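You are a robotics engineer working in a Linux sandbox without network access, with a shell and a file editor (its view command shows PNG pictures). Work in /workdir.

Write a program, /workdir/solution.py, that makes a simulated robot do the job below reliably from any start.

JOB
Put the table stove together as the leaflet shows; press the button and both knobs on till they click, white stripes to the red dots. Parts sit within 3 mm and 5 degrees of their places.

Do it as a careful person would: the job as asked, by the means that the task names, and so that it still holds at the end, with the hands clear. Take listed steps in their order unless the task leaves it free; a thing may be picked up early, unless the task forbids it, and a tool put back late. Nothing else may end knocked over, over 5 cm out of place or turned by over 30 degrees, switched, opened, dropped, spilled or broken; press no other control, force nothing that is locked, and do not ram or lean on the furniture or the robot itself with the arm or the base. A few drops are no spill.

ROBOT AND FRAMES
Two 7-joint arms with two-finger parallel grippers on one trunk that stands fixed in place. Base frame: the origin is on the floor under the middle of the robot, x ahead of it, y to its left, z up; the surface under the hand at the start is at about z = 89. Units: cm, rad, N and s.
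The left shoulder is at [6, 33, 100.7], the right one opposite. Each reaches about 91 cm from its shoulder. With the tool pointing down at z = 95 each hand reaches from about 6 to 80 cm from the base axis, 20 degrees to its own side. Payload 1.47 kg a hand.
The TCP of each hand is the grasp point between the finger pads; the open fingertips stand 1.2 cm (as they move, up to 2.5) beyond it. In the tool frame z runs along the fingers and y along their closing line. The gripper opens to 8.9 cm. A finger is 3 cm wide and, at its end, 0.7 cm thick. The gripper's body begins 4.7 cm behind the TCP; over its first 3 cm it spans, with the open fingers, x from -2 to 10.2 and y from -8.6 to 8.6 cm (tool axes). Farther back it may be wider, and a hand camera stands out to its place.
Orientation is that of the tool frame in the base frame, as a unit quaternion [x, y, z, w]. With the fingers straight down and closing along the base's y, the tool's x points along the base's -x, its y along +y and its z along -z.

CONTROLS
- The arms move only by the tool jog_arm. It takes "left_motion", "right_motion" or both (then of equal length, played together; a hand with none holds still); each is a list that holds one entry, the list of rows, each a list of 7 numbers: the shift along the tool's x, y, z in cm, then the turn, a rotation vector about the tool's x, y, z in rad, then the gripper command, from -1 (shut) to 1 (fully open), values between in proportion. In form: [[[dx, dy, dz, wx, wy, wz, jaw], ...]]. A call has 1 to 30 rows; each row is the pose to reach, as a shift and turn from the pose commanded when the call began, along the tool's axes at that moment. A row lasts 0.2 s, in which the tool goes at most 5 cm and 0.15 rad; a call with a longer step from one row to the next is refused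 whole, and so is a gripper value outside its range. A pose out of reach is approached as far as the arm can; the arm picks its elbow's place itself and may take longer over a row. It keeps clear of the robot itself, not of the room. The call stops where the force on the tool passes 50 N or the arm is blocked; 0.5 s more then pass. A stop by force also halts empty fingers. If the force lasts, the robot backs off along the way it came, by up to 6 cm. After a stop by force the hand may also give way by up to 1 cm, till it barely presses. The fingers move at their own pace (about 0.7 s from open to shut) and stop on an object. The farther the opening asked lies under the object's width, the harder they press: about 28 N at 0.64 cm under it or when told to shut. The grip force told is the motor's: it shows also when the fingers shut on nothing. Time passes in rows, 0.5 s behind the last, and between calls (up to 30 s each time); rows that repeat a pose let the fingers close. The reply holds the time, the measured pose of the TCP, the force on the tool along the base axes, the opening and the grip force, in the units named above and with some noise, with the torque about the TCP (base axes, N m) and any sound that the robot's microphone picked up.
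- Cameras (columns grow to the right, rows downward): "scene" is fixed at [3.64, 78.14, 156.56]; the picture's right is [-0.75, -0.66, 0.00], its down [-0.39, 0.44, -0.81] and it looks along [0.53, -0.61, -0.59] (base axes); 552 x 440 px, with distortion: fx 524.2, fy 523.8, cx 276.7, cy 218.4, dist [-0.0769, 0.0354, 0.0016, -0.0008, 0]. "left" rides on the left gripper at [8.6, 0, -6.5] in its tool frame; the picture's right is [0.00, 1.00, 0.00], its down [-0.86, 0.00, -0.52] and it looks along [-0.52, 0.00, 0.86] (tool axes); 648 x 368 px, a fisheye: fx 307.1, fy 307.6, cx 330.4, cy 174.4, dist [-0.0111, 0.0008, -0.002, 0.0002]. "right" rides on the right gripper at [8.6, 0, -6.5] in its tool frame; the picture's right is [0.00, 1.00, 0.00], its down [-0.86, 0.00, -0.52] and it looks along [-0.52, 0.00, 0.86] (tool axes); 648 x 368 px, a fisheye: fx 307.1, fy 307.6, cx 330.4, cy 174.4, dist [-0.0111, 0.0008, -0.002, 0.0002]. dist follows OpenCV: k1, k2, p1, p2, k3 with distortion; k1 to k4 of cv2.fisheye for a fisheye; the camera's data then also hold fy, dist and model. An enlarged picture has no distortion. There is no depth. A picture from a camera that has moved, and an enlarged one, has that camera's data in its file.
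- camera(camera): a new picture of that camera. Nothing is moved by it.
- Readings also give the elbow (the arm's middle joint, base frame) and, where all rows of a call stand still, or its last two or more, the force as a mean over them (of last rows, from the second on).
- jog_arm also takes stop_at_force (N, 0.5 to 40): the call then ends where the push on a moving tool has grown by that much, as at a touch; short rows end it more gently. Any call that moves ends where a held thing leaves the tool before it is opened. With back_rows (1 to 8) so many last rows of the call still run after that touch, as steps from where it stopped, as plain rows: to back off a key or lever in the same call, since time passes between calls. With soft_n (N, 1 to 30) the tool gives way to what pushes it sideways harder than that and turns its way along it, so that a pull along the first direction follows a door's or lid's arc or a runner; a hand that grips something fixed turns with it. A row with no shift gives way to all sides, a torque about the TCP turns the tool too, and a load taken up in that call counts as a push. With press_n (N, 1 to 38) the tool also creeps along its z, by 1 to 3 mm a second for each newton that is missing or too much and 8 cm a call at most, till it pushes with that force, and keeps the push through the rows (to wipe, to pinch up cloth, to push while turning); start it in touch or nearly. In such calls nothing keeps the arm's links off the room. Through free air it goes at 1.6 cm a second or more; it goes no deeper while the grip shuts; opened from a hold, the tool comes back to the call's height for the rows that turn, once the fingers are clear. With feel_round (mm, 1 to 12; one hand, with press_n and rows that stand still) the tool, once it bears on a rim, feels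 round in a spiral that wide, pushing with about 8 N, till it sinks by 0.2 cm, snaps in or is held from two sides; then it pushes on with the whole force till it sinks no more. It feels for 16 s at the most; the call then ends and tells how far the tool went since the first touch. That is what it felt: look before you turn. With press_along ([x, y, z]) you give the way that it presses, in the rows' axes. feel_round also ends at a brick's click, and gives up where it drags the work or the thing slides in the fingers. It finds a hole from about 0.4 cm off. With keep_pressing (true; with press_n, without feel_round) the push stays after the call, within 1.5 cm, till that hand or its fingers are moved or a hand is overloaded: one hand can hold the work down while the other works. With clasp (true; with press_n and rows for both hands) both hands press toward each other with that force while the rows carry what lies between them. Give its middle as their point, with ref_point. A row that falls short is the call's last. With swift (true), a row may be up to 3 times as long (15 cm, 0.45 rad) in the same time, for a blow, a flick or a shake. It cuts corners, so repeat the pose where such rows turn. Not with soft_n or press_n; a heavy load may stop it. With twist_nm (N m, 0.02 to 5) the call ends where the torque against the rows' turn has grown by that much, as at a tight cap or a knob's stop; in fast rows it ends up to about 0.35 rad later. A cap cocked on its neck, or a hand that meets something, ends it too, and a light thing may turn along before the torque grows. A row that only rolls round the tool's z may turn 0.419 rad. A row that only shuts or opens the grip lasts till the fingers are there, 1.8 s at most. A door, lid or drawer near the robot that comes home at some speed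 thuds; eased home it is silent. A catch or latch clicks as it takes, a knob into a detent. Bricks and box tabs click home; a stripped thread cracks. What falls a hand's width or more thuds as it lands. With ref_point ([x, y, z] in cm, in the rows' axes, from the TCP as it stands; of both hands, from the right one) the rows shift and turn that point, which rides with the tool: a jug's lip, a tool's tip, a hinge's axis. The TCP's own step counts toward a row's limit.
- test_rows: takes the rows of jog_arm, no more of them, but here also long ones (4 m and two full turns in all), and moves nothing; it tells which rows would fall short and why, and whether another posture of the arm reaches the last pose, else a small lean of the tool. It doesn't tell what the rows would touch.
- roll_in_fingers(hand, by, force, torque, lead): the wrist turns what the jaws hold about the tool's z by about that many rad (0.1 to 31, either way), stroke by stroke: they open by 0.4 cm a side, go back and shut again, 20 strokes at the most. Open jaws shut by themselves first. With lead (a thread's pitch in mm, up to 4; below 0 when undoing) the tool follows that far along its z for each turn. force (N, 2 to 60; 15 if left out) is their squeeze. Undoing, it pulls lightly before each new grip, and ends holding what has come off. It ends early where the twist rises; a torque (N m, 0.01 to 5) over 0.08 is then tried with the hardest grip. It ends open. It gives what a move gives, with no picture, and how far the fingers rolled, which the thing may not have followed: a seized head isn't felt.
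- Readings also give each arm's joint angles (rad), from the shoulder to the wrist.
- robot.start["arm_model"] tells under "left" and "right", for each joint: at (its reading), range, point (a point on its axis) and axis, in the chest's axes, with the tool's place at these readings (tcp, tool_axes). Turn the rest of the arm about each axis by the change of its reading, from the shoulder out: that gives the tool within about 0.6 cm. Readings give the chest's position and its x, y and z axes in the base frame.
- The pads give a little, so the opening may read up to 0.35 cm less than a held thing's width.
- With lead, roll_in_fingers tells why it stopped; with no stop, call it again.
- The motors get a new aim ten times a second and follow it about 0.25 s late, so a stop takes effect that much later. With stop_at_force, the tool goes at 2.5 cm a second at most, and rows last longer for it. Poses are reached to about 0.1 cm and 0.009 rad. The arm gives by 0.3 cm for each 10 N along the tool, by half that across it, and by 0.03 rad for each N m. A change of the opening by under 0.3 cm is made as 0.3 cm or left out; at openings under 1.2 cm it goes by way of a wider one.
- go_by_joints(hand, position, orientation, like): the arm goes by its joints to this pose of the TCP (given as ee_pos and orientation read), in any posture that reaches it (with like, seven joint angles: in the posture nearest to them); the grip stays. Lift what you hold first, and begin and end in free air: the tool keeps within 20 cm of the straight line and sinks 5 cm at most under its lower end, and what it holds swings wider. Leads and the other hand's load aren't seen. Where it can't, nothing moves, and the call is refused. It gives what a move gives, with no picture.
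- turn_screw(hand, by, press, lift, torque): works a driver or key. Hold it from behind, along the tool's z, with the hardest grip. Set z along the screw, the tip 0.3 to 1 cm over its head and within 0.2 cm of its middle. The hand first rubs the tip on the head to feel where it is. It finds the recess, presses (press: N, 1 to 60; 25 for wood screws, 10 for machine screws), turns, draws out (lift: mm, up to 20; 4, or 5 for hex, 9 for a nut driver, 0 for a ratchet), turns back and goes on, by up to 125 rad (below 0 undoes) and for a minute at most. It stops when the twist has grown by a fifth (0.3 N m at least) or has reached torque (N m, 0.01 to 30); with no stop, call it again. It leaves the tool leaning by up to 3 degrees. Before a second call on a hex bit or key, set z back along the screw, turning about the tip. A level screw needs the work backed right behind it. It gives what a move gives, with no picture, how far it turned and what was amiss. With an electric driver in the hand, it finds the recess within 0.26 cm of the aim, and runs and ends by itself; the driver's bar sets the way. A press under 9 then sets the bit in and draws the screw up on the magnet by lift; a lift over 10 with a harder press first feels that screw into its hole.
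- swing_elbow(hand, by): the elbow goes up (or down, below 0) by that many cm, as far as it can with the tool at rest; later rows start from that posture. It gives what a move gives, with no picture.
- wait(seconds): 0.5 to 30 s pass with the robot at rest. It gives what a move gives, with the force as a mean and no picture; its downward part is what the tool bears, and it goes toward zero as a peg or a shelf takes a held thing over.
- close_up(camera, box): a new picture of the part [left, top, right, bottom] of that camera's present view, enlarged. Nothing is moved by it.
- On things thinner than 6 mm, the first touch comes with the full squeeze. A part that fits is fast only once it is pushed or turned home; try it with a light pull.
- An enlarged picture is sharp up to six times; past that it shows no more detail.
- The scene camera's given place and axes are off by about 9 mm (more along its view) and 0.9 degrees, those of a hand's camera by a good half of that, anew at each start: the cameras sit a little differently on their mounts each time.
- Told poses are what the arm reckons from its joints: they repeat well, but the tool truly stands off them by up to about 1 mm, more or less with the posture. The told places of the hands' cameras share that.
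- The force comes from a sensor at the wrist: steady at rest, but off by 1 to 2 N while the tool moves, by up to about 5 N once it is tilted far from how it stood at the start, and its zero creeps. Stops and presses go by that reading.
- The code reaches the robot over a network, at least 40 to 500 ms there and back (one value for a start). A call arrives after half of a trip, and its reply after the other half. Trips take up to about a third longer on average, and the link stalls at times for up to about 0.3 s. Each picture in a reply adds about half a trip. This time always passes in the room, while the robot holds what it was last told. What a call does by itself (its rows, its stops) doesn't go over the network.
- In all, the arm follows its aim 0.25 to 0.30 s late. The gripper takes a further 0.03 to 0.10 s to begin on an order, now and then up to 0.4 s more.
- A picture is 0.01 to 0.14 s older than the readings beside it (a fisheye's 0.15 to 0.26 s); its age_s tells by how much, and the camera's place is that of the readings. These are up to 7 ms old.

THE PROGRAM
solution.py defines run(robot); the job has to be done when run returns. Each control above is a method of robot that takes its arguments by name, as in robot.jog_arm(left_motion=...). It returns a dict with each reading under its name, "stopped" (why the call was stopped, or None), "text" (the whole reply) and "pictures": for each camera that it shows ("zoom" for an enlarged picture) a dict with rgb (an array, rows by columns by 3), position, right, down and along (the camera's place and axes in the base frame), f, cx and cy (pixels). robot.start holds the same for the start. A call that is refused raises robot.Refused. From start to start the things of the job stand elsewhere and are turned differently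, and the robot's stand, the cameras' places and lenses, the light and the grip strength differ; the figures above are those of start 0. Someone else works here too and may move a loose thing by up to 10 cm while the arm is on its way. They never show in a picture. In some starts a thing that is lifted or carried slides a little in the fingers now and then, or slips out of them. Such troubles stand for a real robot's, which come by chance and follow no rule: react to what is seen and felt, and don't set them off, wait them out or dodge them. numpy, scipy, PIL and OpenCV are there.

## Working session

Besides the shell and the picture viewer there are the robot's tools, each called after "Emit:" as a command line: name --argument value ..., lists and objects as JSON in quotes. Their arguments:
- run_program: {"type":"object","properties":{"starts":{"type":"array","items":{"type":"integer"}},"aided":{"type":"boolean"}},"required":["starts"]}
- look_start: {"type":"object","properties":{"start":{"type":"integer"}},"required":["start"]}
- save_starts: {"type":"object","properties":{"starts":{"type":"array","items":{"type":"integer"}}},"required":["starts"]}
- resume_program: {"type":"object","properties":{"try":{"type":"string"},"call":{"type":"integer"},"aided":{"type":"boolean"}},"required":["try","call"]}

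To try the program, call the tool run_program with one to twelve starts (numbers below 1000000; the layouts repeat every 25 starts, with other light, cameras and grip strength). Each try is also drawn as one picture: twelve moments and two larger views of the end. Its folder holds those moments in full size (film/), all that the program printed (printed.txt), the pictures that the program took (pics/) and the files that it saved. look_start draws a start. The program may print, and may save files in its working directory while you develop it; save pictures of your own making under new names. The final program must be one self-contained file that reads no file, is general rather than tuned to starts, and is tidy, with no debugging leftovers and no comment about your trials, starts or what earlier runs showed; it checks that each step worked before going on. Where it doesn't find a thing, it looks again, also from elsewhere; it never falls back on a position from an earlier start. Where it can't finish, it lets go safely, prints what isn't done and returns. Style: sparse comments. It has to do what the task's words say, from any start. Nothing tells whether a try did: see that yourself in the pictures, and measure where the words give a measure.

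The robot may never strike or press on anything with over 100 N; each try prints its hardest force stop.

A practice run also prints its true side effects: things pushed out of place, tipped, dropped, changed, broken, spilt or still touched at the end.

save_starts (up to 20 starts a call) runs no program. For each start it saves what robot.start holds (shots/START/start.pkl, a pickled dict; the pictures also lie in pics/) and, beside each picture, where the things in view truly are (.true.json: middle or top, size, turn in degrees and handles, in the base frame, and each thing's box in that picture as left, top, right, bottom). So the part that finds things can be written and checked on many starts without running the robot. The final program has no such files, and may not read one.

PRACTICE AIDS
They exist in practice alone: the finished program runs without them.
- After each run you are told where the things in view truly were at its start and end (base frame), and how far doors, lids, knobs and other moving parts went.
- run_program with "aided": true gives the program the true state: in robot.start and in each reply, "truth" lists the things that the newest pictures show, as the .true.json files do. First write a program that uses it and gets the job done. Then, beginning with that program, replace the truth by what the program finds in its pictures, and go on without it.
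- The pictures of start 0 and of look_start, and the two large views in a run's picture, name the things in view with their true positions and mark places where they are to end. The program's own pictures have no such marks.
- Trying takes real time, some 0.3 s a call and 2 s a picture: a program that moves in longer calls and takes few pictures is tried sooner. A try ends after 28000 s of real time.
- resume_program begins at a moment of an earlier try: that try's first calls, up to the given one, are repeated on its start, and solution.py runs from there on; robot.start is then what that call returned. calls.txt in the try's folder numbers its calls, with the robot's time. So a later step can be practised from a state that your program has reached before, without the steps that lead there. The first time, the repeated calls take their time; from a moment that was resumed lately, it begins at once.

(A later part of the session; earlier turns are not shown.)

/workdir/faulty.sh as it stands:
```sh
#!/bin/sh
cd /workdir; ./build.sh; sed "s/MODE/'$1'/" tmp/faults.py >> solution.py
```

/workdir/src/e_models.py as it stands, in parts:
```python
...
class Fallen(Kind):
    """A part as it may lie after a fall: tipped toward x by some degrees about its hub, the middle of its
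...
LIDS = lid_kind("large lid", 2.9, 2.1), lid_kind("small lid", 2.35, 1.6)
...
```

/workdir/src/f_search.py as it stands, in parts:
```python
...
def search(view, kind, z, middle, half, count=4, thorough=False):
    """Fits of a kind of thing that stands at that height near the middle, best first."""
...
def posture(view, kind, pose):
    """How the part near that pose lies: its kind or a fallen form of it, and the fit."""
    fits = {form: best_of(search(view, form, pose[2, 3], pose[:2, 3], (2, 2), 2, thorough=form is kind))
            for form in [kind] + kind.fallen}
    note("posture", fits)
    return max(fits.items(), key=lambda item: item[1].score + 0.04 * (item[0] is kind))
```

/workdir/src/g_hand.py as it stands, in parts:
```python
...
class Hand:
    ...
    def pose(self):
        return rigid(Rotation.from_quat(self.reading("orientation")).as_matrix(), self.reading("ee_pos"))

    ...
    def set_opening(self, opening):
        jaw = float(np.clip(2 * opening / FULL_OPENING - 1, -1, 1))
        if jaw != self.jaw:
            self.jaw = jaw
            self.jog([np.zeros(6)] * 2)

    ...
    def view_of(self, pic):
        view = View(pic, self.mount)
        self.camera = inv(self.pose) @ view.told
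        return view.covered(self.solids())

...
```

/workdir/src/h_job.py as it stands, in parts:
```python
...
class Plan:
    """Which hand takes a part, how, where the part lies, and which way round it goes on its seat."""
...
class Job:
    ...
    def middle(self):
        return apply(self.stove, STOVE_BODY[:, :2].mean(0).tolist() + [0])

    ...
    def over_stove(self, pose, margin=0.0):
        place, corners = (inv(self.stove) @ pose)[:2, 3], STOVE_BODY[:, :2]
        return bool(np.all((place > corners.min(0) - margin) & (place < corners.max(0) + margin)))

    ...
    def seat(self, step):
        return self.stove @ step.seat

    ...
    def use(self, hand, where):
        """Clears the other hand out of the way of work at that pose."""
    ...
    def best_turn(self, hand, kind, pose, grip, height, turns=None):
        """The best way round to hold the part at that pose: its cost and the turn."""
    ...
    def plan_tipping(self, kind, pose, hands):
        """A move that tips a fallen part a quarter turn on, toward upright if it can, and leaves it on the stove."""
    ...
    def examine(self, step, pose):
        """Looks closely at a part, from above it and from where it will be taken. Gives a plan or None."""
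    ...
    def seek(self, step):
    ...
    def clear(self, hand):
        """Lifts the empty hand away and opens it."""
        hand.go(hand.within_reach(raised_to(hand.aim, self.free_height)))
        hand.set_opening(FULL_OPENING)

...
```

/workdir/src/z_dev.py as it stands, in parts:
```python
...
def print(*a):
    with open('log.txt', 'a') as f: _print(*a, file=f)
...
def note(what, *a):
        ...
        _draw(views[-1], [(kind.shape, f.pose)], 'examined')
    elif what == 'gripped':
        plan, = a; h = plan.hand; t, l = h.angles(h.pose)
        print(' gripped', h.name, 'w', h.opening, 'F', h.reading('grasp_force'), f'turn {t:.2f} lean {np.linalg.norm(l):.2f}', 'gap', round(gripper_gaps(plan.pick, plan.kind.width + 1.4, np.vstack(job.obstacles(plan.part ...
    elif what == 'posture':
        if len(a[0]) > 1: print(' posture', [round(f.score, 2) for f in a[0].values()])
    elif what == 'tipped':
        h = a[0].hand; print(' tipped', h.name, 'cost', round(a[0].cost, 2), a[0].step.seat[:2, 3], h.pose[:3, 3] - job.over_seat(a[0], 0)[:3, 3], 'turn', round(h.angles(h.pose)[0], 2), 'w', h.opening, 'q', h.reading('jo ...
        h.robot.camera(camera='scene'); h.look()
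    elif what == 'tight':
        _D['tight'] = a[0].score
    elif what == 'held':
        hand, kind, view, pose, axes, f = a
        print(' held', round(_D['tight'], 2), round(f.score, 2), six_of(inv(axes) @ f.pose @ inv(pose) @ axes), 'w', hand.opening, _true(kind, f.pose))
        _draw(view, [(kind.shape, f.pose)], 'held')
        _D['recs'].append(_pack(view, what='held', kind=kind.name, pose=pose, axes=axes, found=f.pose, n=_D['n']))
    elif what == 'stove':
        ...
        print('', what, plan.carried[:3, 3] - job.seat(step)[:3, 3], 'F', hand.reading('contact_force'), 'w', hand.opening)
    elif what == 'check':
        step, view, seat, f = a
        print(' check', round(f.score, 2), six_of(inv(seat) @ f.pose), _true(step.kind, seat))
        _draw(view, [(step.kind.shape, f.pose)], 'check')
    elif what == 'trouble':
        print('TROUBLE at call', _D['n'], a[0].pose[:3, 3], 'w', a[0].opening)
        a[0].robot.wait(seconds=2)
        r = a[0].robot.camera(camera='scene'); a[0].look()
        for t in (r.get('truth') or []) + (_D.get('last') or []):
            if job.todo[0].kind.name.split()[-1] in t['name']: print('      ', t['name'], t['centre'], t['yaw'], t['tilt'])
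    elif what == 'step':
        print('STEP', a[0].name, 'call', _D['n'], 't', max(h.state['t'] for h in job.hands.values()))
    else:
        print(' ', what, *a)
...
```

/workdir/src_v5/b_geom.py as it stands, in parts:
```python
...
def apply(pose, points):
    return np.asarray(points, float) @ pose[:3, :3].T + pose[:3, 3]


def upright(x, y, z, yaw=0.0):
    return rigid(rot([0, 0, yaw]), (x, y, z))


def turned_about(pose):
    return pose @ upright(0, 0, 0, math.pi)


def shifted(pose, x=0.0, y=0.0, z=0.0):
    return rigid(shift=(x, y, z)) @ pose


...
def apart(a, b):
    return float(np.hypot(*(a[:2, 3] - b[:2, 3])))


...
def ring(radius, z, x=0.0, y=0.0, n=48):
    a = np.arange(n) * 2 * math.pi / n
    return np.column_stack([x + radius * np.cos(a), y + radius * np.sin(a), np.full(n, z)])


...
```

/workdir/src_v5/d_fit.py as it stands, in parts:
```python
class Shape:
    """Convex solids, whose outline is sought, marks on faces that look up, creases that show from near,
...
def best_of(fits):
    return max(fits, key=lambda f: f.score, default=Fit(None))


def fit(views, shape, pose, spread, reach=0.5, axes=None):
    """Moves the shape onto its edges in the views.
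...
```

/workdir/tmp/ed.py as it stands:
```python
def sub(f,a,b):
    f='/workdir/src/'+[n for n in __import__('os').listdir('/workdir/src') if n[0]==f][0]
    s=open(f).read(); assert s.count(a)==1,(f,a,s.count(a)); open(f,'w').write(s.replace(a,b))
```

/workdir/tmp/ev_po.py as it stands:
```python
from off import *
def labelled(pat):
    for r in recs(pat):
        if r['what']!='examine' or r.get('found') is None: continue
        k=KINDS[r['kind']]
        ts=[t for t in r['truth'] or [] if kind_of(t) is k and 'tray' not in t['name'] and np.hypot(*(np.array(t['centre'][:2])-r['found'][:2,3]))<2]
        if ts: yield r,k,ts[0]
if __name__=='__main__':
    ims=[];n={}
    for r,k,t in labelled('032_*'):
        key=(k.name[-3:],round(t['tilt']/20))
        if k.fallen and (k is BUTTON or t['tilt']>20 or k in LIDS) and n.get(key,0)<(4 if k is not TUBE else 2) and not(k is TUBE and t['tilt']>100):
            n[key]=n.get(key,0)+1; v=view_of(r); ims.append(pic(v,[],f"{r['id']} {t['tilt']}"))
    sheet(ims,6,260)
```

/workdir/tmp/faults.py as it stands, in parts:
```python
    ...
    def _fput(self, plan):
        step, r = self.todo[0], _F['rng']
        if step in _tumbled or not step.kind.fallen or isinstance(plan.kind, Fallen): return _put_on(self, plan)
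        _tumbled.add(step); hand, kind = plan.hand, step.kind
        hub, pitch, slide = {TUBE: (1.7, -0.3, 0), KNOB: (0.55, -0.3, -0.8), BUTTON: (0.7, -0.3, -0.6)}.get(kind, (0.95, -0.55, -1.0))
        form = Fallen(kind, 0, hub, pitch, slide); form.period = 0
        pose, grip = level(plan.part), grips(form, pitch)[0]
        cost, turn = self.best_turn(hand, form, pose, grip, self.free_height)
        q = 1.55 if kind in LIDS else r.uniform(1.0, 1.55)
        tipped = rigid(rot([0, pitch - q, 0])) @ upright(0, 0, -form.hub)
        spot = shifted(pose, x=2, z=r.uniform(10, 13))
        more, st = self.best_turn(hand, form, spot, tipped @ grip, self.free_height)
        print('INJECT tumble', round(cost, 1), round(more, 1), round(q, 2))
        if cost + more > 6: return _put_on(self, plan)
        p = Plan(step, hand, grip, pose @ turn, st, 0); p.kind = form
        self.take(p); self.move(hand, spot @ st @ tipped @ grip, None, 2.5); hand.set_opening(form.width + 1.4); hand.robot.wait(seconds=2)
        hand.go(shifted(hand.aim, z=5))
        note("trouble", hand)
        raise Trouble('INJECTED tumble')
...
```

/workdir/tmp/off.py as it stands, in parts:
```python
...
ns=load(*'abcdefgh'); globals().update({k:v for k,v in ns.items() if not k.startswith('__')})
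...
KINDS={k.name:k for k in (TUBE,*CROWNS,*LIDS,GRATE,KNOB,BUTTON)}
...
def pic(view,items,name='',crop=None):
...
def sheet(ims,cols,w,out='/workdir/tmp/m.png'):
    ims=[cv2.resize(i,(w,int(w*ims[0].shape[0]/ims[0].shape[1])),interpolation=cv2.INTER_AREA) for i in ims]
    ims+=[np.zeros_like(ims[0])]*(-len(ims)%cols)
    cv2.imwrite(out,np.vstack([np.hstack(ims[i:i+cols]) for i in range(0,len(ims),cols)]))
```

View /workdir/tmp/m.png

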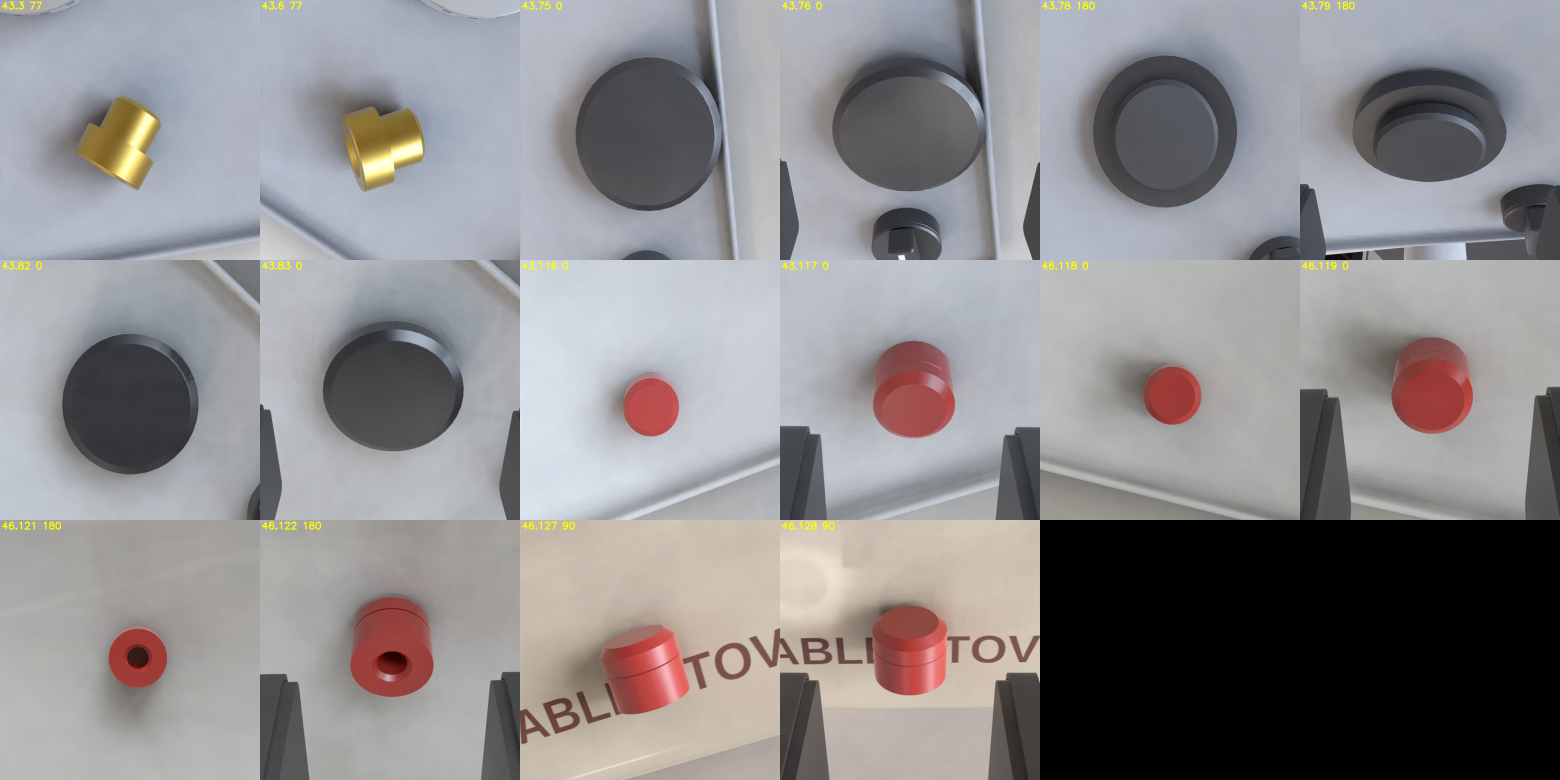

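```bash
cd /workdir/tmp && python3 - <<'EOF'
from ed import sub
sub('e','Fallen(kind, 90, 1.7, -0.25, 0.4)','Fallen(kind, 77, 1.7, -0.1, 0.4)')
EOF
cat > ev_po2.py <<'EOF'
from ev_po import *
import sys
ims=[]
for r,k,t in labelled('032_*'):
    if r['id'] in sys.argv[1:]:
        v=view_of(r); z=89.3 if t['centre'][2]<93 else 95
        fs=[(best_of(search(v,f,z,t['centre'][:2],(2,2),2)),f) for f in k.fallen]
        b,f=max(fs,key=lambda a:a[0].score)
        ims.append(pic(v,[(f.shape,b.pose)],f"{r['id']} {b.score:.2f} z{b.pose[2,3]:.2f}"))
sheet(ims,3,520)
EOF
python3 ev_po2.py 43.3 43.6 43.78 43.79 46.121 46.122
```

```text
(no output)
```

View /workdir/tmp/m.png

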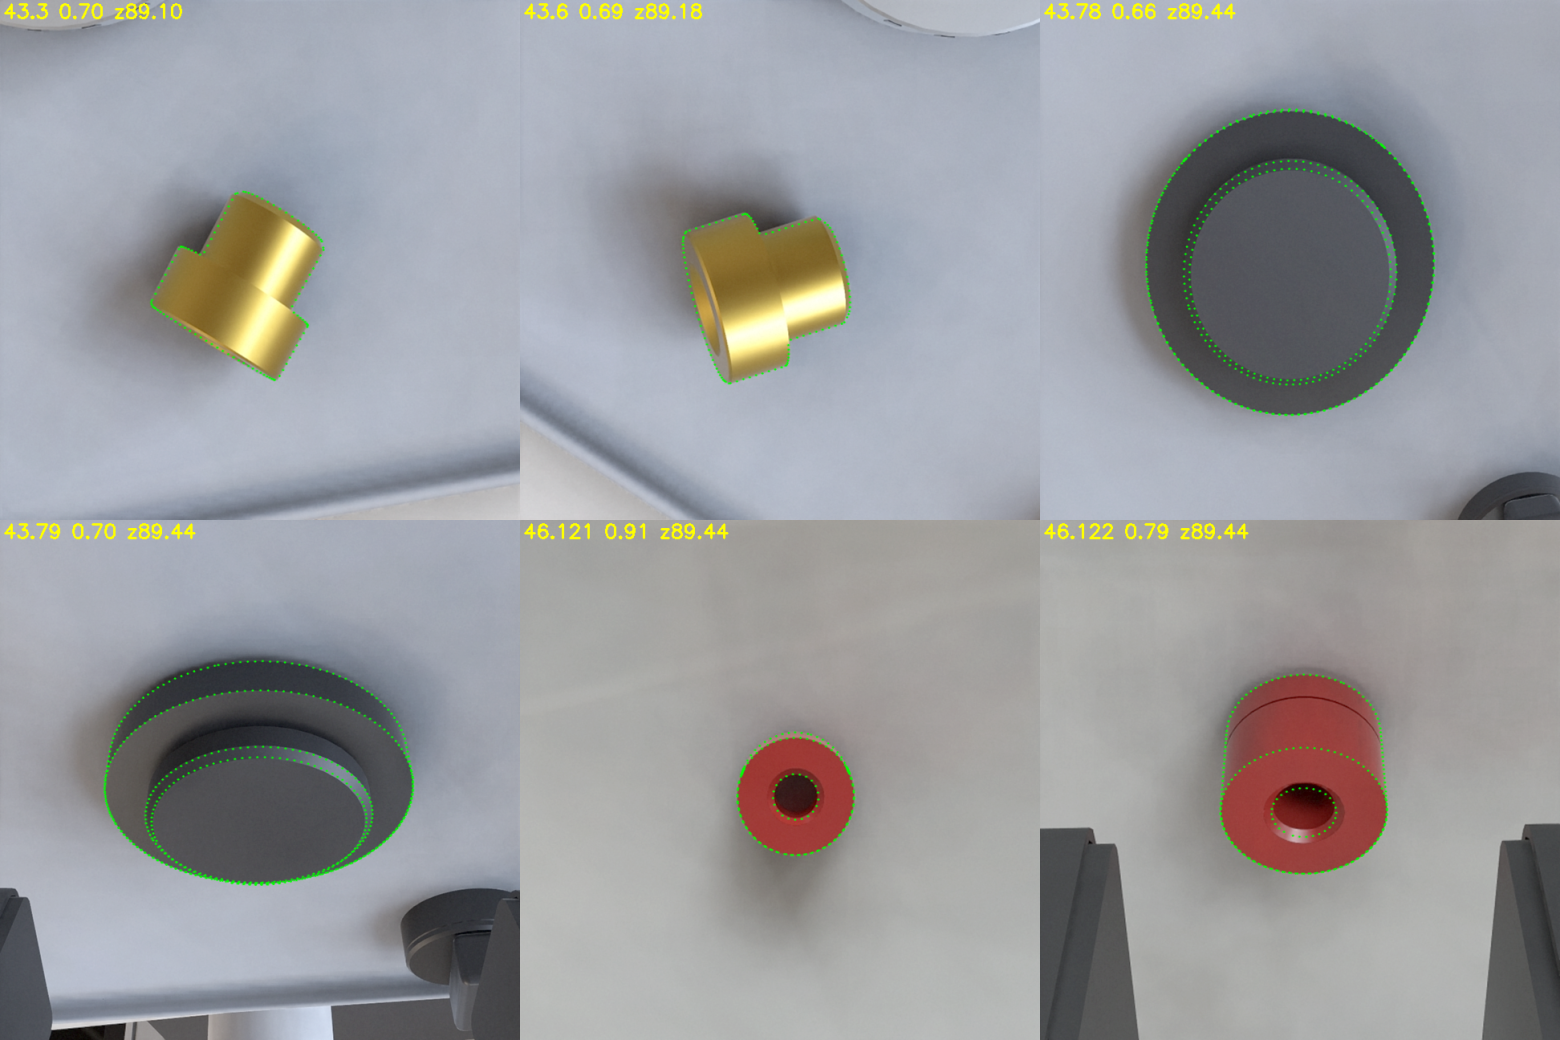

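```bash
cd /workdir/tmp && python3 - <<'EOF'
from ed import sub
sub('e','''    widest ring. It is taken across that ring, with the hand's pitch and the pads' slide as given."""

    def __init__(self, kind, degrees, hub, pitch, slide, creases=()):''','''    widest ring. It is taken across that ring, with the hand's pitch and the pads' slide as given.
    telltale: an edge that shows only when it lies so."""

    def __init__(self, kind, degrees, hub, pitch, slide, creases=(), telltale=None):''')
sub('e','''                         period=kind.period if degrees == 180 else 2 * math.pi)
''','''                         period=kind.period if degrees == 180 else 2 * math.pi)
        self.telltale = None if telltale is None else Shape([], [(apply(place, telltale), "any")])
''')
sub('e','''[ring(r, 0.6), ring(spigot, 0.12), ring(spigot - 0.12, 0)])]''','''[ring(r, 0.6)], ring(spigot, 0.12))]''')
sub('e','''[ring(0.9, 0), ring(0.35, 0)])]''','''[ring(0.9, 0)], ring(0.34, 0.12))]''')
sub('f','''    fits = {form: best_of(search(view, form, pose[2, 3], pose[:2, 3], (2, 2), 2, thorough=form is kind))
            for form in [kind] + kind.fallen}
    note("posture", fits)
    return max(fits.items(), key=lambda item: item[1].score + 0.04 * (item[0] is kind))
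''','''    fits = {form: best_of(search(view, form, pose[2, 3], pose[:2, 3], (2, 2), 2, thorough=form is kind))
            for form in [kind] + kind.fallen}
    for form in kind.fallen:
        if form.telltale and fits[form].score:
            seen = fit([view], form.telltale, fits[form].pose, [0.02] * 3 + [0] * 3, 0.05).score
            fits[form].score *= min(0.4 + 1.5 * seen, 1.2)
    note("posture", fits)
    return max(fits.items(), key=lambda item: item[1].score)
''')
sub('h','''                cost += sum(2 * (tool[:3, 1] @ g[:3, 1]) ** 6''','''                cost += 2 * max(0, np.abs(apply(tool, self.OUTERMOST)[:, 1] - self.middle[1]).max() - self.ROOM)
                cost += sum(2 * (tool[:3, 1] @ g[:3, 1]) ** 6''')
sub('h','''    # Ways in which a part may have moved''','''    # How far to the side of the stove the wrist and the hand's camera may go without nearing a wall.
    ROOM, OUTERMOST = 54, ((0, 0, -28), (6, 0, -6))
    # Ways in which a part may have moved''')
sub('h','''    def obstacles(self, beside):''','''    def is_mounted(self, kind, pose):
        return any(apart(pose, self.seat(step)) < 2 for step in self.done if step.kind is kind)

    def obstacles(self, beside):''')
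sub('h','''                     if all(apart(f.pose, self.seat(s)) > 2 for s in self.done if s.kind is step.kind)]''','''                     if not self.is_mounted(step.kind, f.pose)]''')
sub('h','''            if found.score < 0.48 or apart(found.pose, pose) > (0.6 if near else 3):
''','''            strayed = found.score < 0.48 or apart(found.pose, pose) > (0.6 if near else 3)
            if strayed or self.is_mounted(step.kind, found.pose):
''')
sub('h','''    def plan_tipping(self, kind, pose, hands):''','''    def plan_tipping(self, kind, pose):''')
sub('h','''itertools.product(hands, (0, 0.15, 0.3), halts):''','''itertools.product(self.hands.values(), (0, 0.15, 0.3), halts):''')
sub('h','''            for part, own in ((pose, 10 * less), (turned_about(pose), 10 * less + 4)):
                cost, turn = self.best_turn(hand, kind, part, grip, self.free_height)
                if cost + more < 15:
                    plans.append(Plan(halt, hand, grip, part @ turn, seat_turn @ tipped, own + cost + more))
''','''            for part, own in ((pose, 0), (turned_about(pose), 5)):
                cost, turn = self.best_turn(hand, kind, part, grip, self.free_height)
                cost += more + own + 10 * less + 0.5 * (hand is not self.busy)
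                if cost < 15:
                    plans.append(Plan(halt, hand, grip, part @ turn, seat_turn @ tipped, cost))
''')
sub('h','''return self.plan_tipping(kind, pose, hands)''','''return self.plan_tipping(kind, pose)''')
sub('h','''        hand, kind = plan.hand, plan.kind
        self.last_seen = plan.part
''','''        hand, kind = self.use(plan.hand, plan.part), plan.kind
        self.last_seen = plan.part
        hand.set_opening(kind.width + 1.4)
''')
sub('h','''    def seek(self, step):
        self.loose, tried = [], []
''','''    def seek(self, step):
        if self.last_seen is not None and self.over_stove(self.last_seen):
            plan = self.examine(step, upright(*self.last_seen[:2, 3], self.top))
            if plan:
                return plan
            self.clear(self.busy)
        self.loose, tried = [], []
''')
EOF
cat > ev_po3.py <<'EOF'
from ev_po import *
from multiprocessing import Pool
import sys,collections
def one(a):
    r,kn,t=a; k=KINDS[kn]; v=view_of(r); z=95 if t['centre'][2]>93 else 89.3
    got={}; ns['note']=lambda w,f=None,*a: got.update(f) if w=='posture' else None
    form,f=posture(v,k,upright(*t['centre'][:2],z))
    return kn[-6:].strip()[-4:],round(t['tilt']/5)*5,r['id'],[round(float(x.score),2) for x in got.values()],([k]+k.fallen).index(form)
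if __name__=='__main__':
    L=[(r,k.name,t) for r,k,t in labelled(sys.argv[1]) if k.fallen]
    with Pool(4) as p: R=p.map(one,L)
    G=collections.defaultdict(list)
    for r in R: G[r[:2]].append(r)
    for g,rs in sorted(G.items()):
        c=collections.Counter(r[4] for r in rs); w=c.most_common(1)[0][0]
        rs.sort(key=lambda r:r[3][w]-max(x for i,x in enumerate(r[3]) if i!=w))
        print(g,dict(c),[(r[2],r[3]) for r in rs[:3]],'min',min(r[3][w] for r in rs))
EOF
nproc; time python3 ev_po3.py '032_*'
```

```text
2
(' lid', 0) {0: 16} [('46.83', [0.75, 0.34]), ('46.82', [0.79, 0.36]), ('46.89', [0.79, 0.34])] min 0.75
(' lid', 180) {1: 2} [('43.79', [0.73, 1.1]), ('43.78', [0.68, 1.11])] min 1.1
('knob', 0) {0: 17} [('43.100', [0.84, 0.29, 0.54]), ('43.105', [0.85, 0.32, 0.54]), ('43.102', [0.85, 0.31, 0.5])] min 0.83
('tton', 0) {0: 6} [('46.131', [0.88, 0.53, 0.37]), ('43.117', [0.92, 0.52, 0.38]), ('43.116', [0.82, 0.34, 0.39])] min 0.82
('tton', 90) {1: 2} [('46.128', [0.51, 1.0, 0.3]), ('46.127', [0.25, 1.0, 0.11])] min 1.0
('tton', 180) {2: 2} [('46.122', [0.72, 0.69, 1.07]), ('46.121', [0.73, 0.26, 1.15])] min 1.07
('tube', 0) {0: 11} [('46.27', [0.93, 0.0, 0.54]), ('46.2', [0.86, 0.16, 0.36]), ('43.1', [0.97, 0.37, 0.14])] min 0.86
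('tube', 75) {1: 21} [('43.3', [0.24, 0.7, 0.22]), ('46.21', [0.18, 0.64, 0.12]), ('43.6', [0.22, 0.69, 0.21])] min 0.63
('tube', 150) {2: 2} [('43.66', [0.33, 0.53, 0.89]), ('43.65', [0.44, 0.19, 0.83])] min 0.83
('tube', 180) {2: 8} [('43.25', [0.67, 0.19, 0.84]), ('43.54', [0.66, 0.2, 0.84]), ('43.41', [0.67, 0.18, 0.94])] min 0.83
real	0m45.917s
user	1m28.122s
sys	0m0.569s
```

```bash
cd /workdir && python3 - <<'EOF'
s=open('tmp/faults.py').read()
s=s.replace("""        cost, turn = self.best_turn(hand, form, pose, grip, self.free_height)
""","""        if kind in LIDS and r.random() < 0.7:
            p = self.plan_tipping(form, pose); print('INJECT flip', p and p.cost)
            if p: return _put_on(self, p)
        cost, turn = self.best_turn(hand, form, pose, grip, self.free_height)
""")
s=s.replace("if cost + more > 6:","if cost + more > 3:").replace("spot = shifted(pose, x=2, z=r.uniform(10, 13))","spot = shifted(pose, x=4, z=r.uniform(10, 12))")
open('tmp/faults.py','w').write(s)
EOF
sed -i "s/        h.robot.camera(camera='scene'); h.look()/        h.look()/; s/        r = a\[0\].robot.camera(camera='scene'); a\[0\].look()/        r = a[0].robot.camera(camera='scene')/" src/z_dev.py; ./faulty.sh tumble
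```

```text
1488 solution.py
```

Emit:
run_program --starts '[44,48]' --aided true

```text
start 44: the program ran to its end; ended at 3402 s after 1397 calls; force stops 0; side effects: none; picture: runs/033_start44/film.png
truly, at the start (base frame, cm): table stove middle [63.0, 13.7, 92.6], turned -83.0 degrees; brass mixing tube middle [46.1, 52.7, 90.5], turned -90.0 degrees; large burner crown middle [53.6, 51.9, 90.9], turned -90.0 degrees; large burner lid middle [59.9, 41.4, 90.1], turned 61.0 degrees; stove grate middle [75.1, 49.0, 91.8], turned -93.0 degrees; brass mixing tube middle [49.1, -12.9, 90.5], turned -15.0 degrees; small burner crown middle [55.8, -12.7, 90.9], turned -66.0 degrees; small burner lid middle [54.5, -23.8, 90.1], turned -90.0 degrees; stove grate middle [75.3, -22.9, 91.8], turned -89.0 degrees; stove knob middle [46.1, 41.7, 90.6], turned -90.0 degrees; stove knob middle [47.0, -24.5, 90.6], turned -90.0 degrees; igniter button middle [47.0, -18.7, 90.1], turned -90.0 degrees; white stove parts tray middle [60.5, -19.0, 89.5], turned -90.0 degrees
truly, at the end (base frame, cm): table stove middle [63.0, 13.7, 92.6], turned -83.0 degrees; brass mixing tube middle [44.2, 55.8, 90.7], turned -35.0 degrees; large burner crown middle [64.2, 23.7, 96.5], turned 153.0 degrees; large burner lid middle [64.2, 23.6, 98.1], turned -58.0 degrees; stove grate middle [64.2, 23.7, 97.6], turned -83.0 degrees; small burner crown middle [66.4, 4.2, 96.5], turned -89.0 degrees; small burner lid middle [66.4, 4.2, 98.1], turned 38.0 degrees; stove grate middle [66.4, 4.2, 97.6], turned -83.0 degrees; stove knob middle [52.4, 17.9, 96.2], turned -83.0 degrees; stove knob middle [64.1, -38.1, 90.2], turned 177.0 degrees; igniter button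 middle [57.2, -27.4, 90.3], turned 19.0 degrees; grey stove parts tray middle [59.6, 47.1, 89.5], turned -90.0 degrees; white stove parts tray middle [60.5, -19.0, 89.5], turned -90.0 degrees

start 48: the program ran to its end; ended at 1622 s after 736 calls; force stops 0; side effects: none; picture: runs/033_start48/film.png
truly, at the start (base frame, cm): table stove middle [57.1, 0.2, 92.6], turned -93.0 degrees; brass mixing tube middle [48.4, 39.0, 90.5], turned -92.0 degrees; large burner crown middle [55.9, 38.0, 90.9], turned -92.0 degrees; large burner lid middle [58.0, 29.7, 90.1], turned -35.0 degrees; stove grate middle [75.3, 36.2, 91.8], turned -64.0 degrees; brass mixing tube middle [47.3, -26.9, 90.5], turned -17.0 degrees; small burner crown middle [54.9, -28.3, 90.9], turned -9.0 degrees; small burner lid middle [54.7, -39.6, 90.1], turned -89.0 degrees; stove grate middle [76.3, -37.0, 91.8], turned -36.0 degrees; stove knob middle [48.1, 28.0, 90.6], turned -92.0 degrees; stove knob middle [47.2, -40.5, 90.6], turned -89.0 degrees; igniter button middle [47.1, -34.7, 90.1], turned -89.0 degrees; grey stove parts tray middle [61.8, 33.1, 89.5], turned -92.0 degrees
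truly, at the end (base frame, cm): table stove middle [57.1, 0.2, 92.6], turned -93.0 degrees; brass mixing tube middle [51.3, 42.1, 90.6], turned 104.0 degrees; large burner crown middle [59.9, 9.9, 96.5], turned -124.0 degrees; large burner lid middle [60.0, 9.8, 98.1], turned -94.0 degrees; stove grate middle [75.3, 36.2, 91.8], turned -64.0 degrees; brass mixing tube middle [59.9, 9.9, 96.1], turned 10.0 degrees; small burner crown middle [58.9, -9.7, 96.5], turned 19.0 degrees; small burner lid middle [47.2, 0.2, 95.7], turned -21.0 degrees; stove grate middle [76.3, -37.0, 91.8], turned -36.0 degrees; stove knob middle [48.1, 28.0, 90.6], turned -92.0 degrees; stove knob middle [47.2, -40.5, 90.6], turned -89.0 degrees; igniter button middle [47.1, -34.7, 90.1], turned -89.0 degrees; white stove parts tray middle [60.6, -34.7, 89.5], turned -89.0 degrees; grey stove parts tray middle [61.8, 33.1, 89.5], turned -92.0 degrees
```

```bash
cd /workdir; cat > tmp/tum.py <<'EOF'
import sys,re
for d in sys.argv[1:]:
    print('=====',d); out=[]; skip=False; seen=set()
    for l in open(d+'/log.txt'):
        l=re.sub(r'np.float64\(([\d.]+)\)',r'\1',l.rstrip())
        if l.startswith('STEP'): skip=('crown' in l or 'grate' in l); out.append('\n'+l.replace("on the stove's ",'')+':') if not skip else 0; continue
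        if skip and not l.startswith(('GAVE','DOUBT','TROUB','Trace')): continue
        w=l.split()
        if not w: continue
        if w[0]=='survey': out.append('s'); continue
        if w[0]=='posture':
            v=eval(l[9:]); m=max(v); out.append(f'p{v.index(m)}:{m:.2f}'.replace('0.','.') if m>0.4 else 'p-'); continue
        if w[0]=='examined': m=re.search(r'd=\[(.*)\] yaw.* tilt (\d+)',l); out.append(f"[tilt {m.group(2)} d{max(abs(float(x)) for x in m.group(1).split()):.1f}]" if m else '[?]'); continue
        if w[0]=='gripped': out.append(f'grip({w[1][0]} w{w[3]} t{w[7]} l{w[9]})'); continue
        if w[0]=='tipped': out.append('TIP('+re.sub(' +',' ',' '.join(l.split(']')[0].split()[3:]))+']'+l.split('turn')[1].split('q')[0]+')'); continue
        if w[0]=='check': out.append('check '+w[1]+' tilt '+w[-1]); continue
        if w[0]=='TROUBLE': seen=set(); continue
        if l.startswith('       '):
            if l not in seen and (w[-1]!='0'): out.append('{'+' '.join(w[-5:])+'}')
            seen.add(l); continue
        if w[0] in('held','stove','lowered','calib','pull','examine') or l.endswith("['TOUCH']") or 'INJECTED' in l or 'snap' in l or 'thud' in l or ('hardest press' in l and 'leant' not in l): continue
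        out.append('<'+re.sub(' +',' ',l.split("'s left:")[-1].split("'s right:")[-1]).strip()[:130]+'>')
    s=' '.join(out); s=re.sub(r'(?:(?:s|p-) ){6,}',lambda m:f'({len(m.group(0).split())} fruitless) ',s); print('\n'.join(x[:900] for x in s.split('\n')))
EOF
python3 tmp/tum.py runs/033_*
```

```text
===== runs/033_start44

STEP tube left call 38 t 66.9: s p0:.93 p0:.96 [tilt 0 d0.1] <INJECT tumble 0.1 0.4 1.01> grip(l w2.37 t-0.19 l0.30) {[44.2, 55.8, 90.7] -34.0 54} (12 fruitless) <ELBOW 113 [-4.1, -43.58, 126.59] [27.93, -26.07, 121.99]> p0:.92 p0:.95 [tilt 0 d0.0] grip(l w2.37 t1.08 l0.00) check 0.82 tilt 0 
STEP tube right call 133 t 281.7: (43 fruitless) <GAVE UP the tube on the stove's right could not be put on> <DOUBTFUL> 
STEP large lid left call 322 t 741.9: s p0:.83 p0:.89 [tilt 0 d0.0] <INJECT flip 1.1179288201214181> grip(l w5.75 t1.41 l0.54) TIP(1.12 [-12.4 -13.5] 0.21 w 5.75 ) check 0.05 tilt 180 check 0.2 tilt 180 check 0.1 tilt 180 <364 swing_elbow ['left hand out of reach, approached as far as the arm can: row 1']> p1:1.05 p1:1.03 [tilt 180 d0.2] grip(r w5.68 t-2.16 l0.60) TIP(0.43 [-10.5 0.] -0.11 w 5.68 ) <384 jog_arm ['the right upper arm leant on something, up to 21 N', 'stopped in row 9 (right hand): the arm was blocked; the comman> <ELBOW 384 [13.09, -50.01, 124.09] [49.28, -11.74, 109.08]> <the right hand stopped short: stopped in row 9 (right hand): the arm was blocked; the commanded pose is now the measured one> <386 jog_arm ['the right upper arm leant on something, up to 23 N']> <ELBOW 386 [12.28, -48.91, 125.11] [46.0, -26.15, 111.99]> p0:.84 p0:.85 [tilt 0 d0.0] grip(l w5.75 t0.15 l0.
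STEP small lid right call 408 t 907.5: s p0:.88 p- s p0:.89 p0:.87 [tilt 0 d0.1] <INJECT flip 1.6711624665482256> grip(r w4.67 t-2.05 l0.56) TIP(1.67 [-10.5 0.] -0.39 w 4.67 ) check 0.11 tilt 0 check 0.19 tilt 0 check 0.21 tilt 0 p- s p0:.71 p0:.84 [tilt 0 d0.1] grip(l w4.67 t0.08 l0.11) <490 jog_arm ['left hand out of reach, approached as far as the arm can: row 4 (row 4: joint 1 at its end (1 is at the shoulder); s> check 0.73 tilt 0 
STEP knob left call 573 t 1206.3: s p0:.89 p0:.94 [tilt 0 d0.1] <INJECT tumble 0.1 0.7 1.54> grip(l w3.4 t-0.21 l0.30) s p0:.62 p0:.84 [tilt 0 d0.1] grip(l w1.2 t-0.01 l0.00) check 0.92 tilt 0 
STEP knob right call 634 t 1322.3: s p0:.89 p0:.90 [tilt 0 d0.1] <INJECT tumble 0.2 0.6 1.35> grip(r w3.4 t-0.20 l0.30) {[64.1, -38.1, 90.2] 177.0 129} s <ELBOW 667 [-6.69, -42.2, 126.01] [35.08, -34.32, 104.67]> p1:.43 s p1:.45 (8 fruitless) p1:.92 p1:.41 s p1:.95 p1:.41 s p1:.42 s p1:.43 s p1:.42 s <746 swing_elbow ['left hand out of reach, approached as far as the arm can: row 1']> <747 jog_arm ['left hand out of reach, approached as far as the arm can: row 1 (row 1: joint 1 at its end (1 is at the shoulder); s> <the left hand stopped short: out of reach> s p1:.47 s p1:.42 (9 fruitless) p1:.92 p- s p1:.95 p- s p1:.43 s p1:.42 (31 fruitless) p1:.48 (59 fruitless) <GAVE UP the knob on the stove's right could not be put on> <DOUBTFUL> 
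STEP button left call 1176 t 2962.7: s p0:.90 p0:.94 [tilt 0 d0.1] <INJECT tumble 0.2 0.3 1.26> grip(r w1.77 t-0.07 l0.30) {[57.1, -27.4, 90.3] 19.0 90} s p1:.99 p1:1.00 [tilt 90 d0.0] {[57.2, -27.4, 90.3] 19.0 90} <the fingers met something> s <ELBOW 1232 [3.11, -41.81, 128.99] [52.68, -28.33, 104.68]> p1:1.00 p1:1.00 [tilt 90 d0.1] {[57.2, -27.4, 90.3] 19.0 90} <the fingers met something> s <ELBOW 1256 [3.0, -41.29, 129.1] [52.74, -28.31, 104.76]> p1:1.00 p1:1.00 [tilt 90 d0.1] {[57.2, -27.4, 90.3] 19.0 90} <the fingers met something> s <ELBOW 1280 [2.99, -41.2, 129.11] [52.68, -28.26, 104.72]> p1:1.00 p1:1.00 [tilt 90 d0.1] {[57.2, -27.4, 90.3] 19.0 90} <the fingers met something> s <ELBOW 1304 [3.31, -42.11, 128.89] [52.75, -28.32, 104.72]> p1:1.00 p1:1.00 [tilt 90 d0.1] {[57.2, -27.4, 90.3] 19.0 90} <the fingers met something> s <ELBOW 1328 [3.1, -41.87, 129.0] [52.8, -28.62, 104.65
===== runs/033_start48

STEP tube left call 37 t 70.1: s p0:.94 p0:.98 [tilt 0 d0.0] <INJECT tumble 0.1 0.5 1.07> grip(l w2.37 t0.12 l0.30) {[51.3, 42.1, 90.6] 103.0 90} s p1:.42 s p1:.53 (15 fruitless) p0:.84 p0:.90 [tilt 0 d0.1] grip(r w2.37 t0.11 l0.20) check 0.89 tilt 0 
STEP tube right call 150 t 334.9: (41 fruitless) p1:.47 s p1:.41 (29 fruitless) <GAVE UP the tube on the stove's right could not be put on> <DOUBTFUL> 
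STEP large lid left call 480 t 1170.7: s p0:.81 p0:.88 [tilt 0 d0.1] <INJECT flip 1.04727934801368> grip(l w5.79 t1.37 l0.55) TIP(1.05 [-10.5 0.] 0.33 w 5.79 ) check 0.08 tilt 180 <509 swing_elbow ['left hand out of reach, approached as far as the arm can: row 1']> check 0.13 tilt 180 check 0.11 tilt 180 p1:1.15 p1:.76 [tilt 180 d0.2] grip(r w5.79 t-0.96 l0.60) TIP(0.24 [0. 0.] -0.61 w 5.79 ) p0:.86 p0:.89 [tilt 0 d0.1] grip(l w5.73 t-0.22 l0.00) check 0.78 tilt 0 
STEP small lid right call 561 t 1328.7: s p0:.81 p0:.93 [tilt 0 d0.1] <INJECT tumble 0.2 2.6 1.55> grip(r w4.64 t-0.39 l0.55) {[56.0, -41.8, 90.1] -104.0 180} s p1:1.05 p1:.99 [tilt 180 d0.1] {[56.0, -41.8, 90.1] -104.0 180} <the fingers met something> s p1:1.03 p1:.84 [tilt 180 d0.1] grip(r w4.64 t0.96 l0.60) TIP(0.21 [-10.5 0.] -0.46 w 4.64 ) <630 swing_elbow ['right hand out of reach, approached as far as the arm can: row 1']> <632 jog_arm ['right hand out of reach, approached as far as the arm can: row 1 (row 1: joint 3, 5 at its end (1 is at the shoulder> <the right hand stopped short: out of reach> <635 jog_arm ['right hand out of reach, approached as far as the arm can: row 1 (row 1: joint 3, 5 at its end (1 is at the shoulder> <the right hand stopped short: out of reach> <637 jog_arm ['right hand out of reach, approached as far as the arm can: row 1 (row 1: joint 3, 5 at its end 
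STEP knob left call 680 t 1544.5: <681 jog_arm ['right hand out of reach, approached as far as the arm can: row 3 (row 3: joint 1, 3, 5, 6 at its end (1 is at the sh> <the right hand stopped short: out of reach> <683 jog_arm ['right hand out of reach, approached as far as the arm can: row 3 (row 3: joint 1, 3, 5, 6 at its end (1 is at the sh> <the right hand stopped short: out of reach> <685 jog_arm ['right hand out of reach, approached as far as the arm can: row 3 (row 3: joint 1, 3, 5 at its end (1 is at the shoul> <the right hand stopped short: out of reach> <687 jog_arm ['right hand out of reach, approached as far as the arm can: row 3 (row 3: joint 1, 3, 5 at its end (1 is at the shoul> <the right hand stopped short: out of reach> <689 jog_arm ['right hand out of reach, approached as far as the arm can: row 3 (row 3: joint 1, 5 at its end (1 is at the shoulder> <the right hand stopp
STEP knob right call 698 t 1570.1: <699 jog_arm ['right hand out of reach, approached as far as the arm can: row 3 (row 3: joint 1, 5 at its end (1 is at the shoulder> <the right hand stopped short: out of reach> <701 jog_arm ['right hand out of reach, approached as far as the arm can: row 3 (row 3: joint 1, 5 at its end (1 is at the shoulder> <the right hand stopped short: out of reach> <703 jog_arm ['right hand out of reach, approached as far as the arm can: row 2 (row 2: joint 1, 5 at its end (1 is at the shoulder> <the right hand stopped short: out of reach> <705 jog_arm ['right hand out of reach, approached as far as the arm can: row 2 (row 2: joint 1, 5, 6 at its end (1 is at the shoul> <the right hand stopped short: out of reach> <707 jog_arm ['right hand out of reach, approached as far as the arm can: row 2 (row 2: joint 1, 5, 6 at its end (1 is at the shoul> <the right hand stop
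STEP button left call 716 t 1594.8: <717 jog_arm ['right hand out of reach, approached as far as the arm can: row 2 (row 2: joint 1, 5, 6 at its end (1 is at the shoul> <the right hand stopped short: out of reach> <719 jog_arm ['right hand out of reach, approached as far as the arm can: row 2 (row 2: joint 1, 5, 6 at its end (1 is at the shoul> <the right hand stopped short: out of reach> <721 jog_arm ['right hand out of reach, approached as far as the arm can: row 2 (row 2: joint 1, 5, 6 at its end (1 is at the shoul> <the right hand stopped short: out of reach> <723 jog_arm ['right hand out of reach, approached as far as the arm can: row 2 (row 2: joint 1, 5, 6 at its end (1 is at the shoul> <the right hand stopped short: out of reach> <725 jog_arm ['right hand out of reach, approached as far as the arm can: row 2 (row 2: joint 1, 5, 6 at its end (1 is at the shoul> <the right hand sto
```

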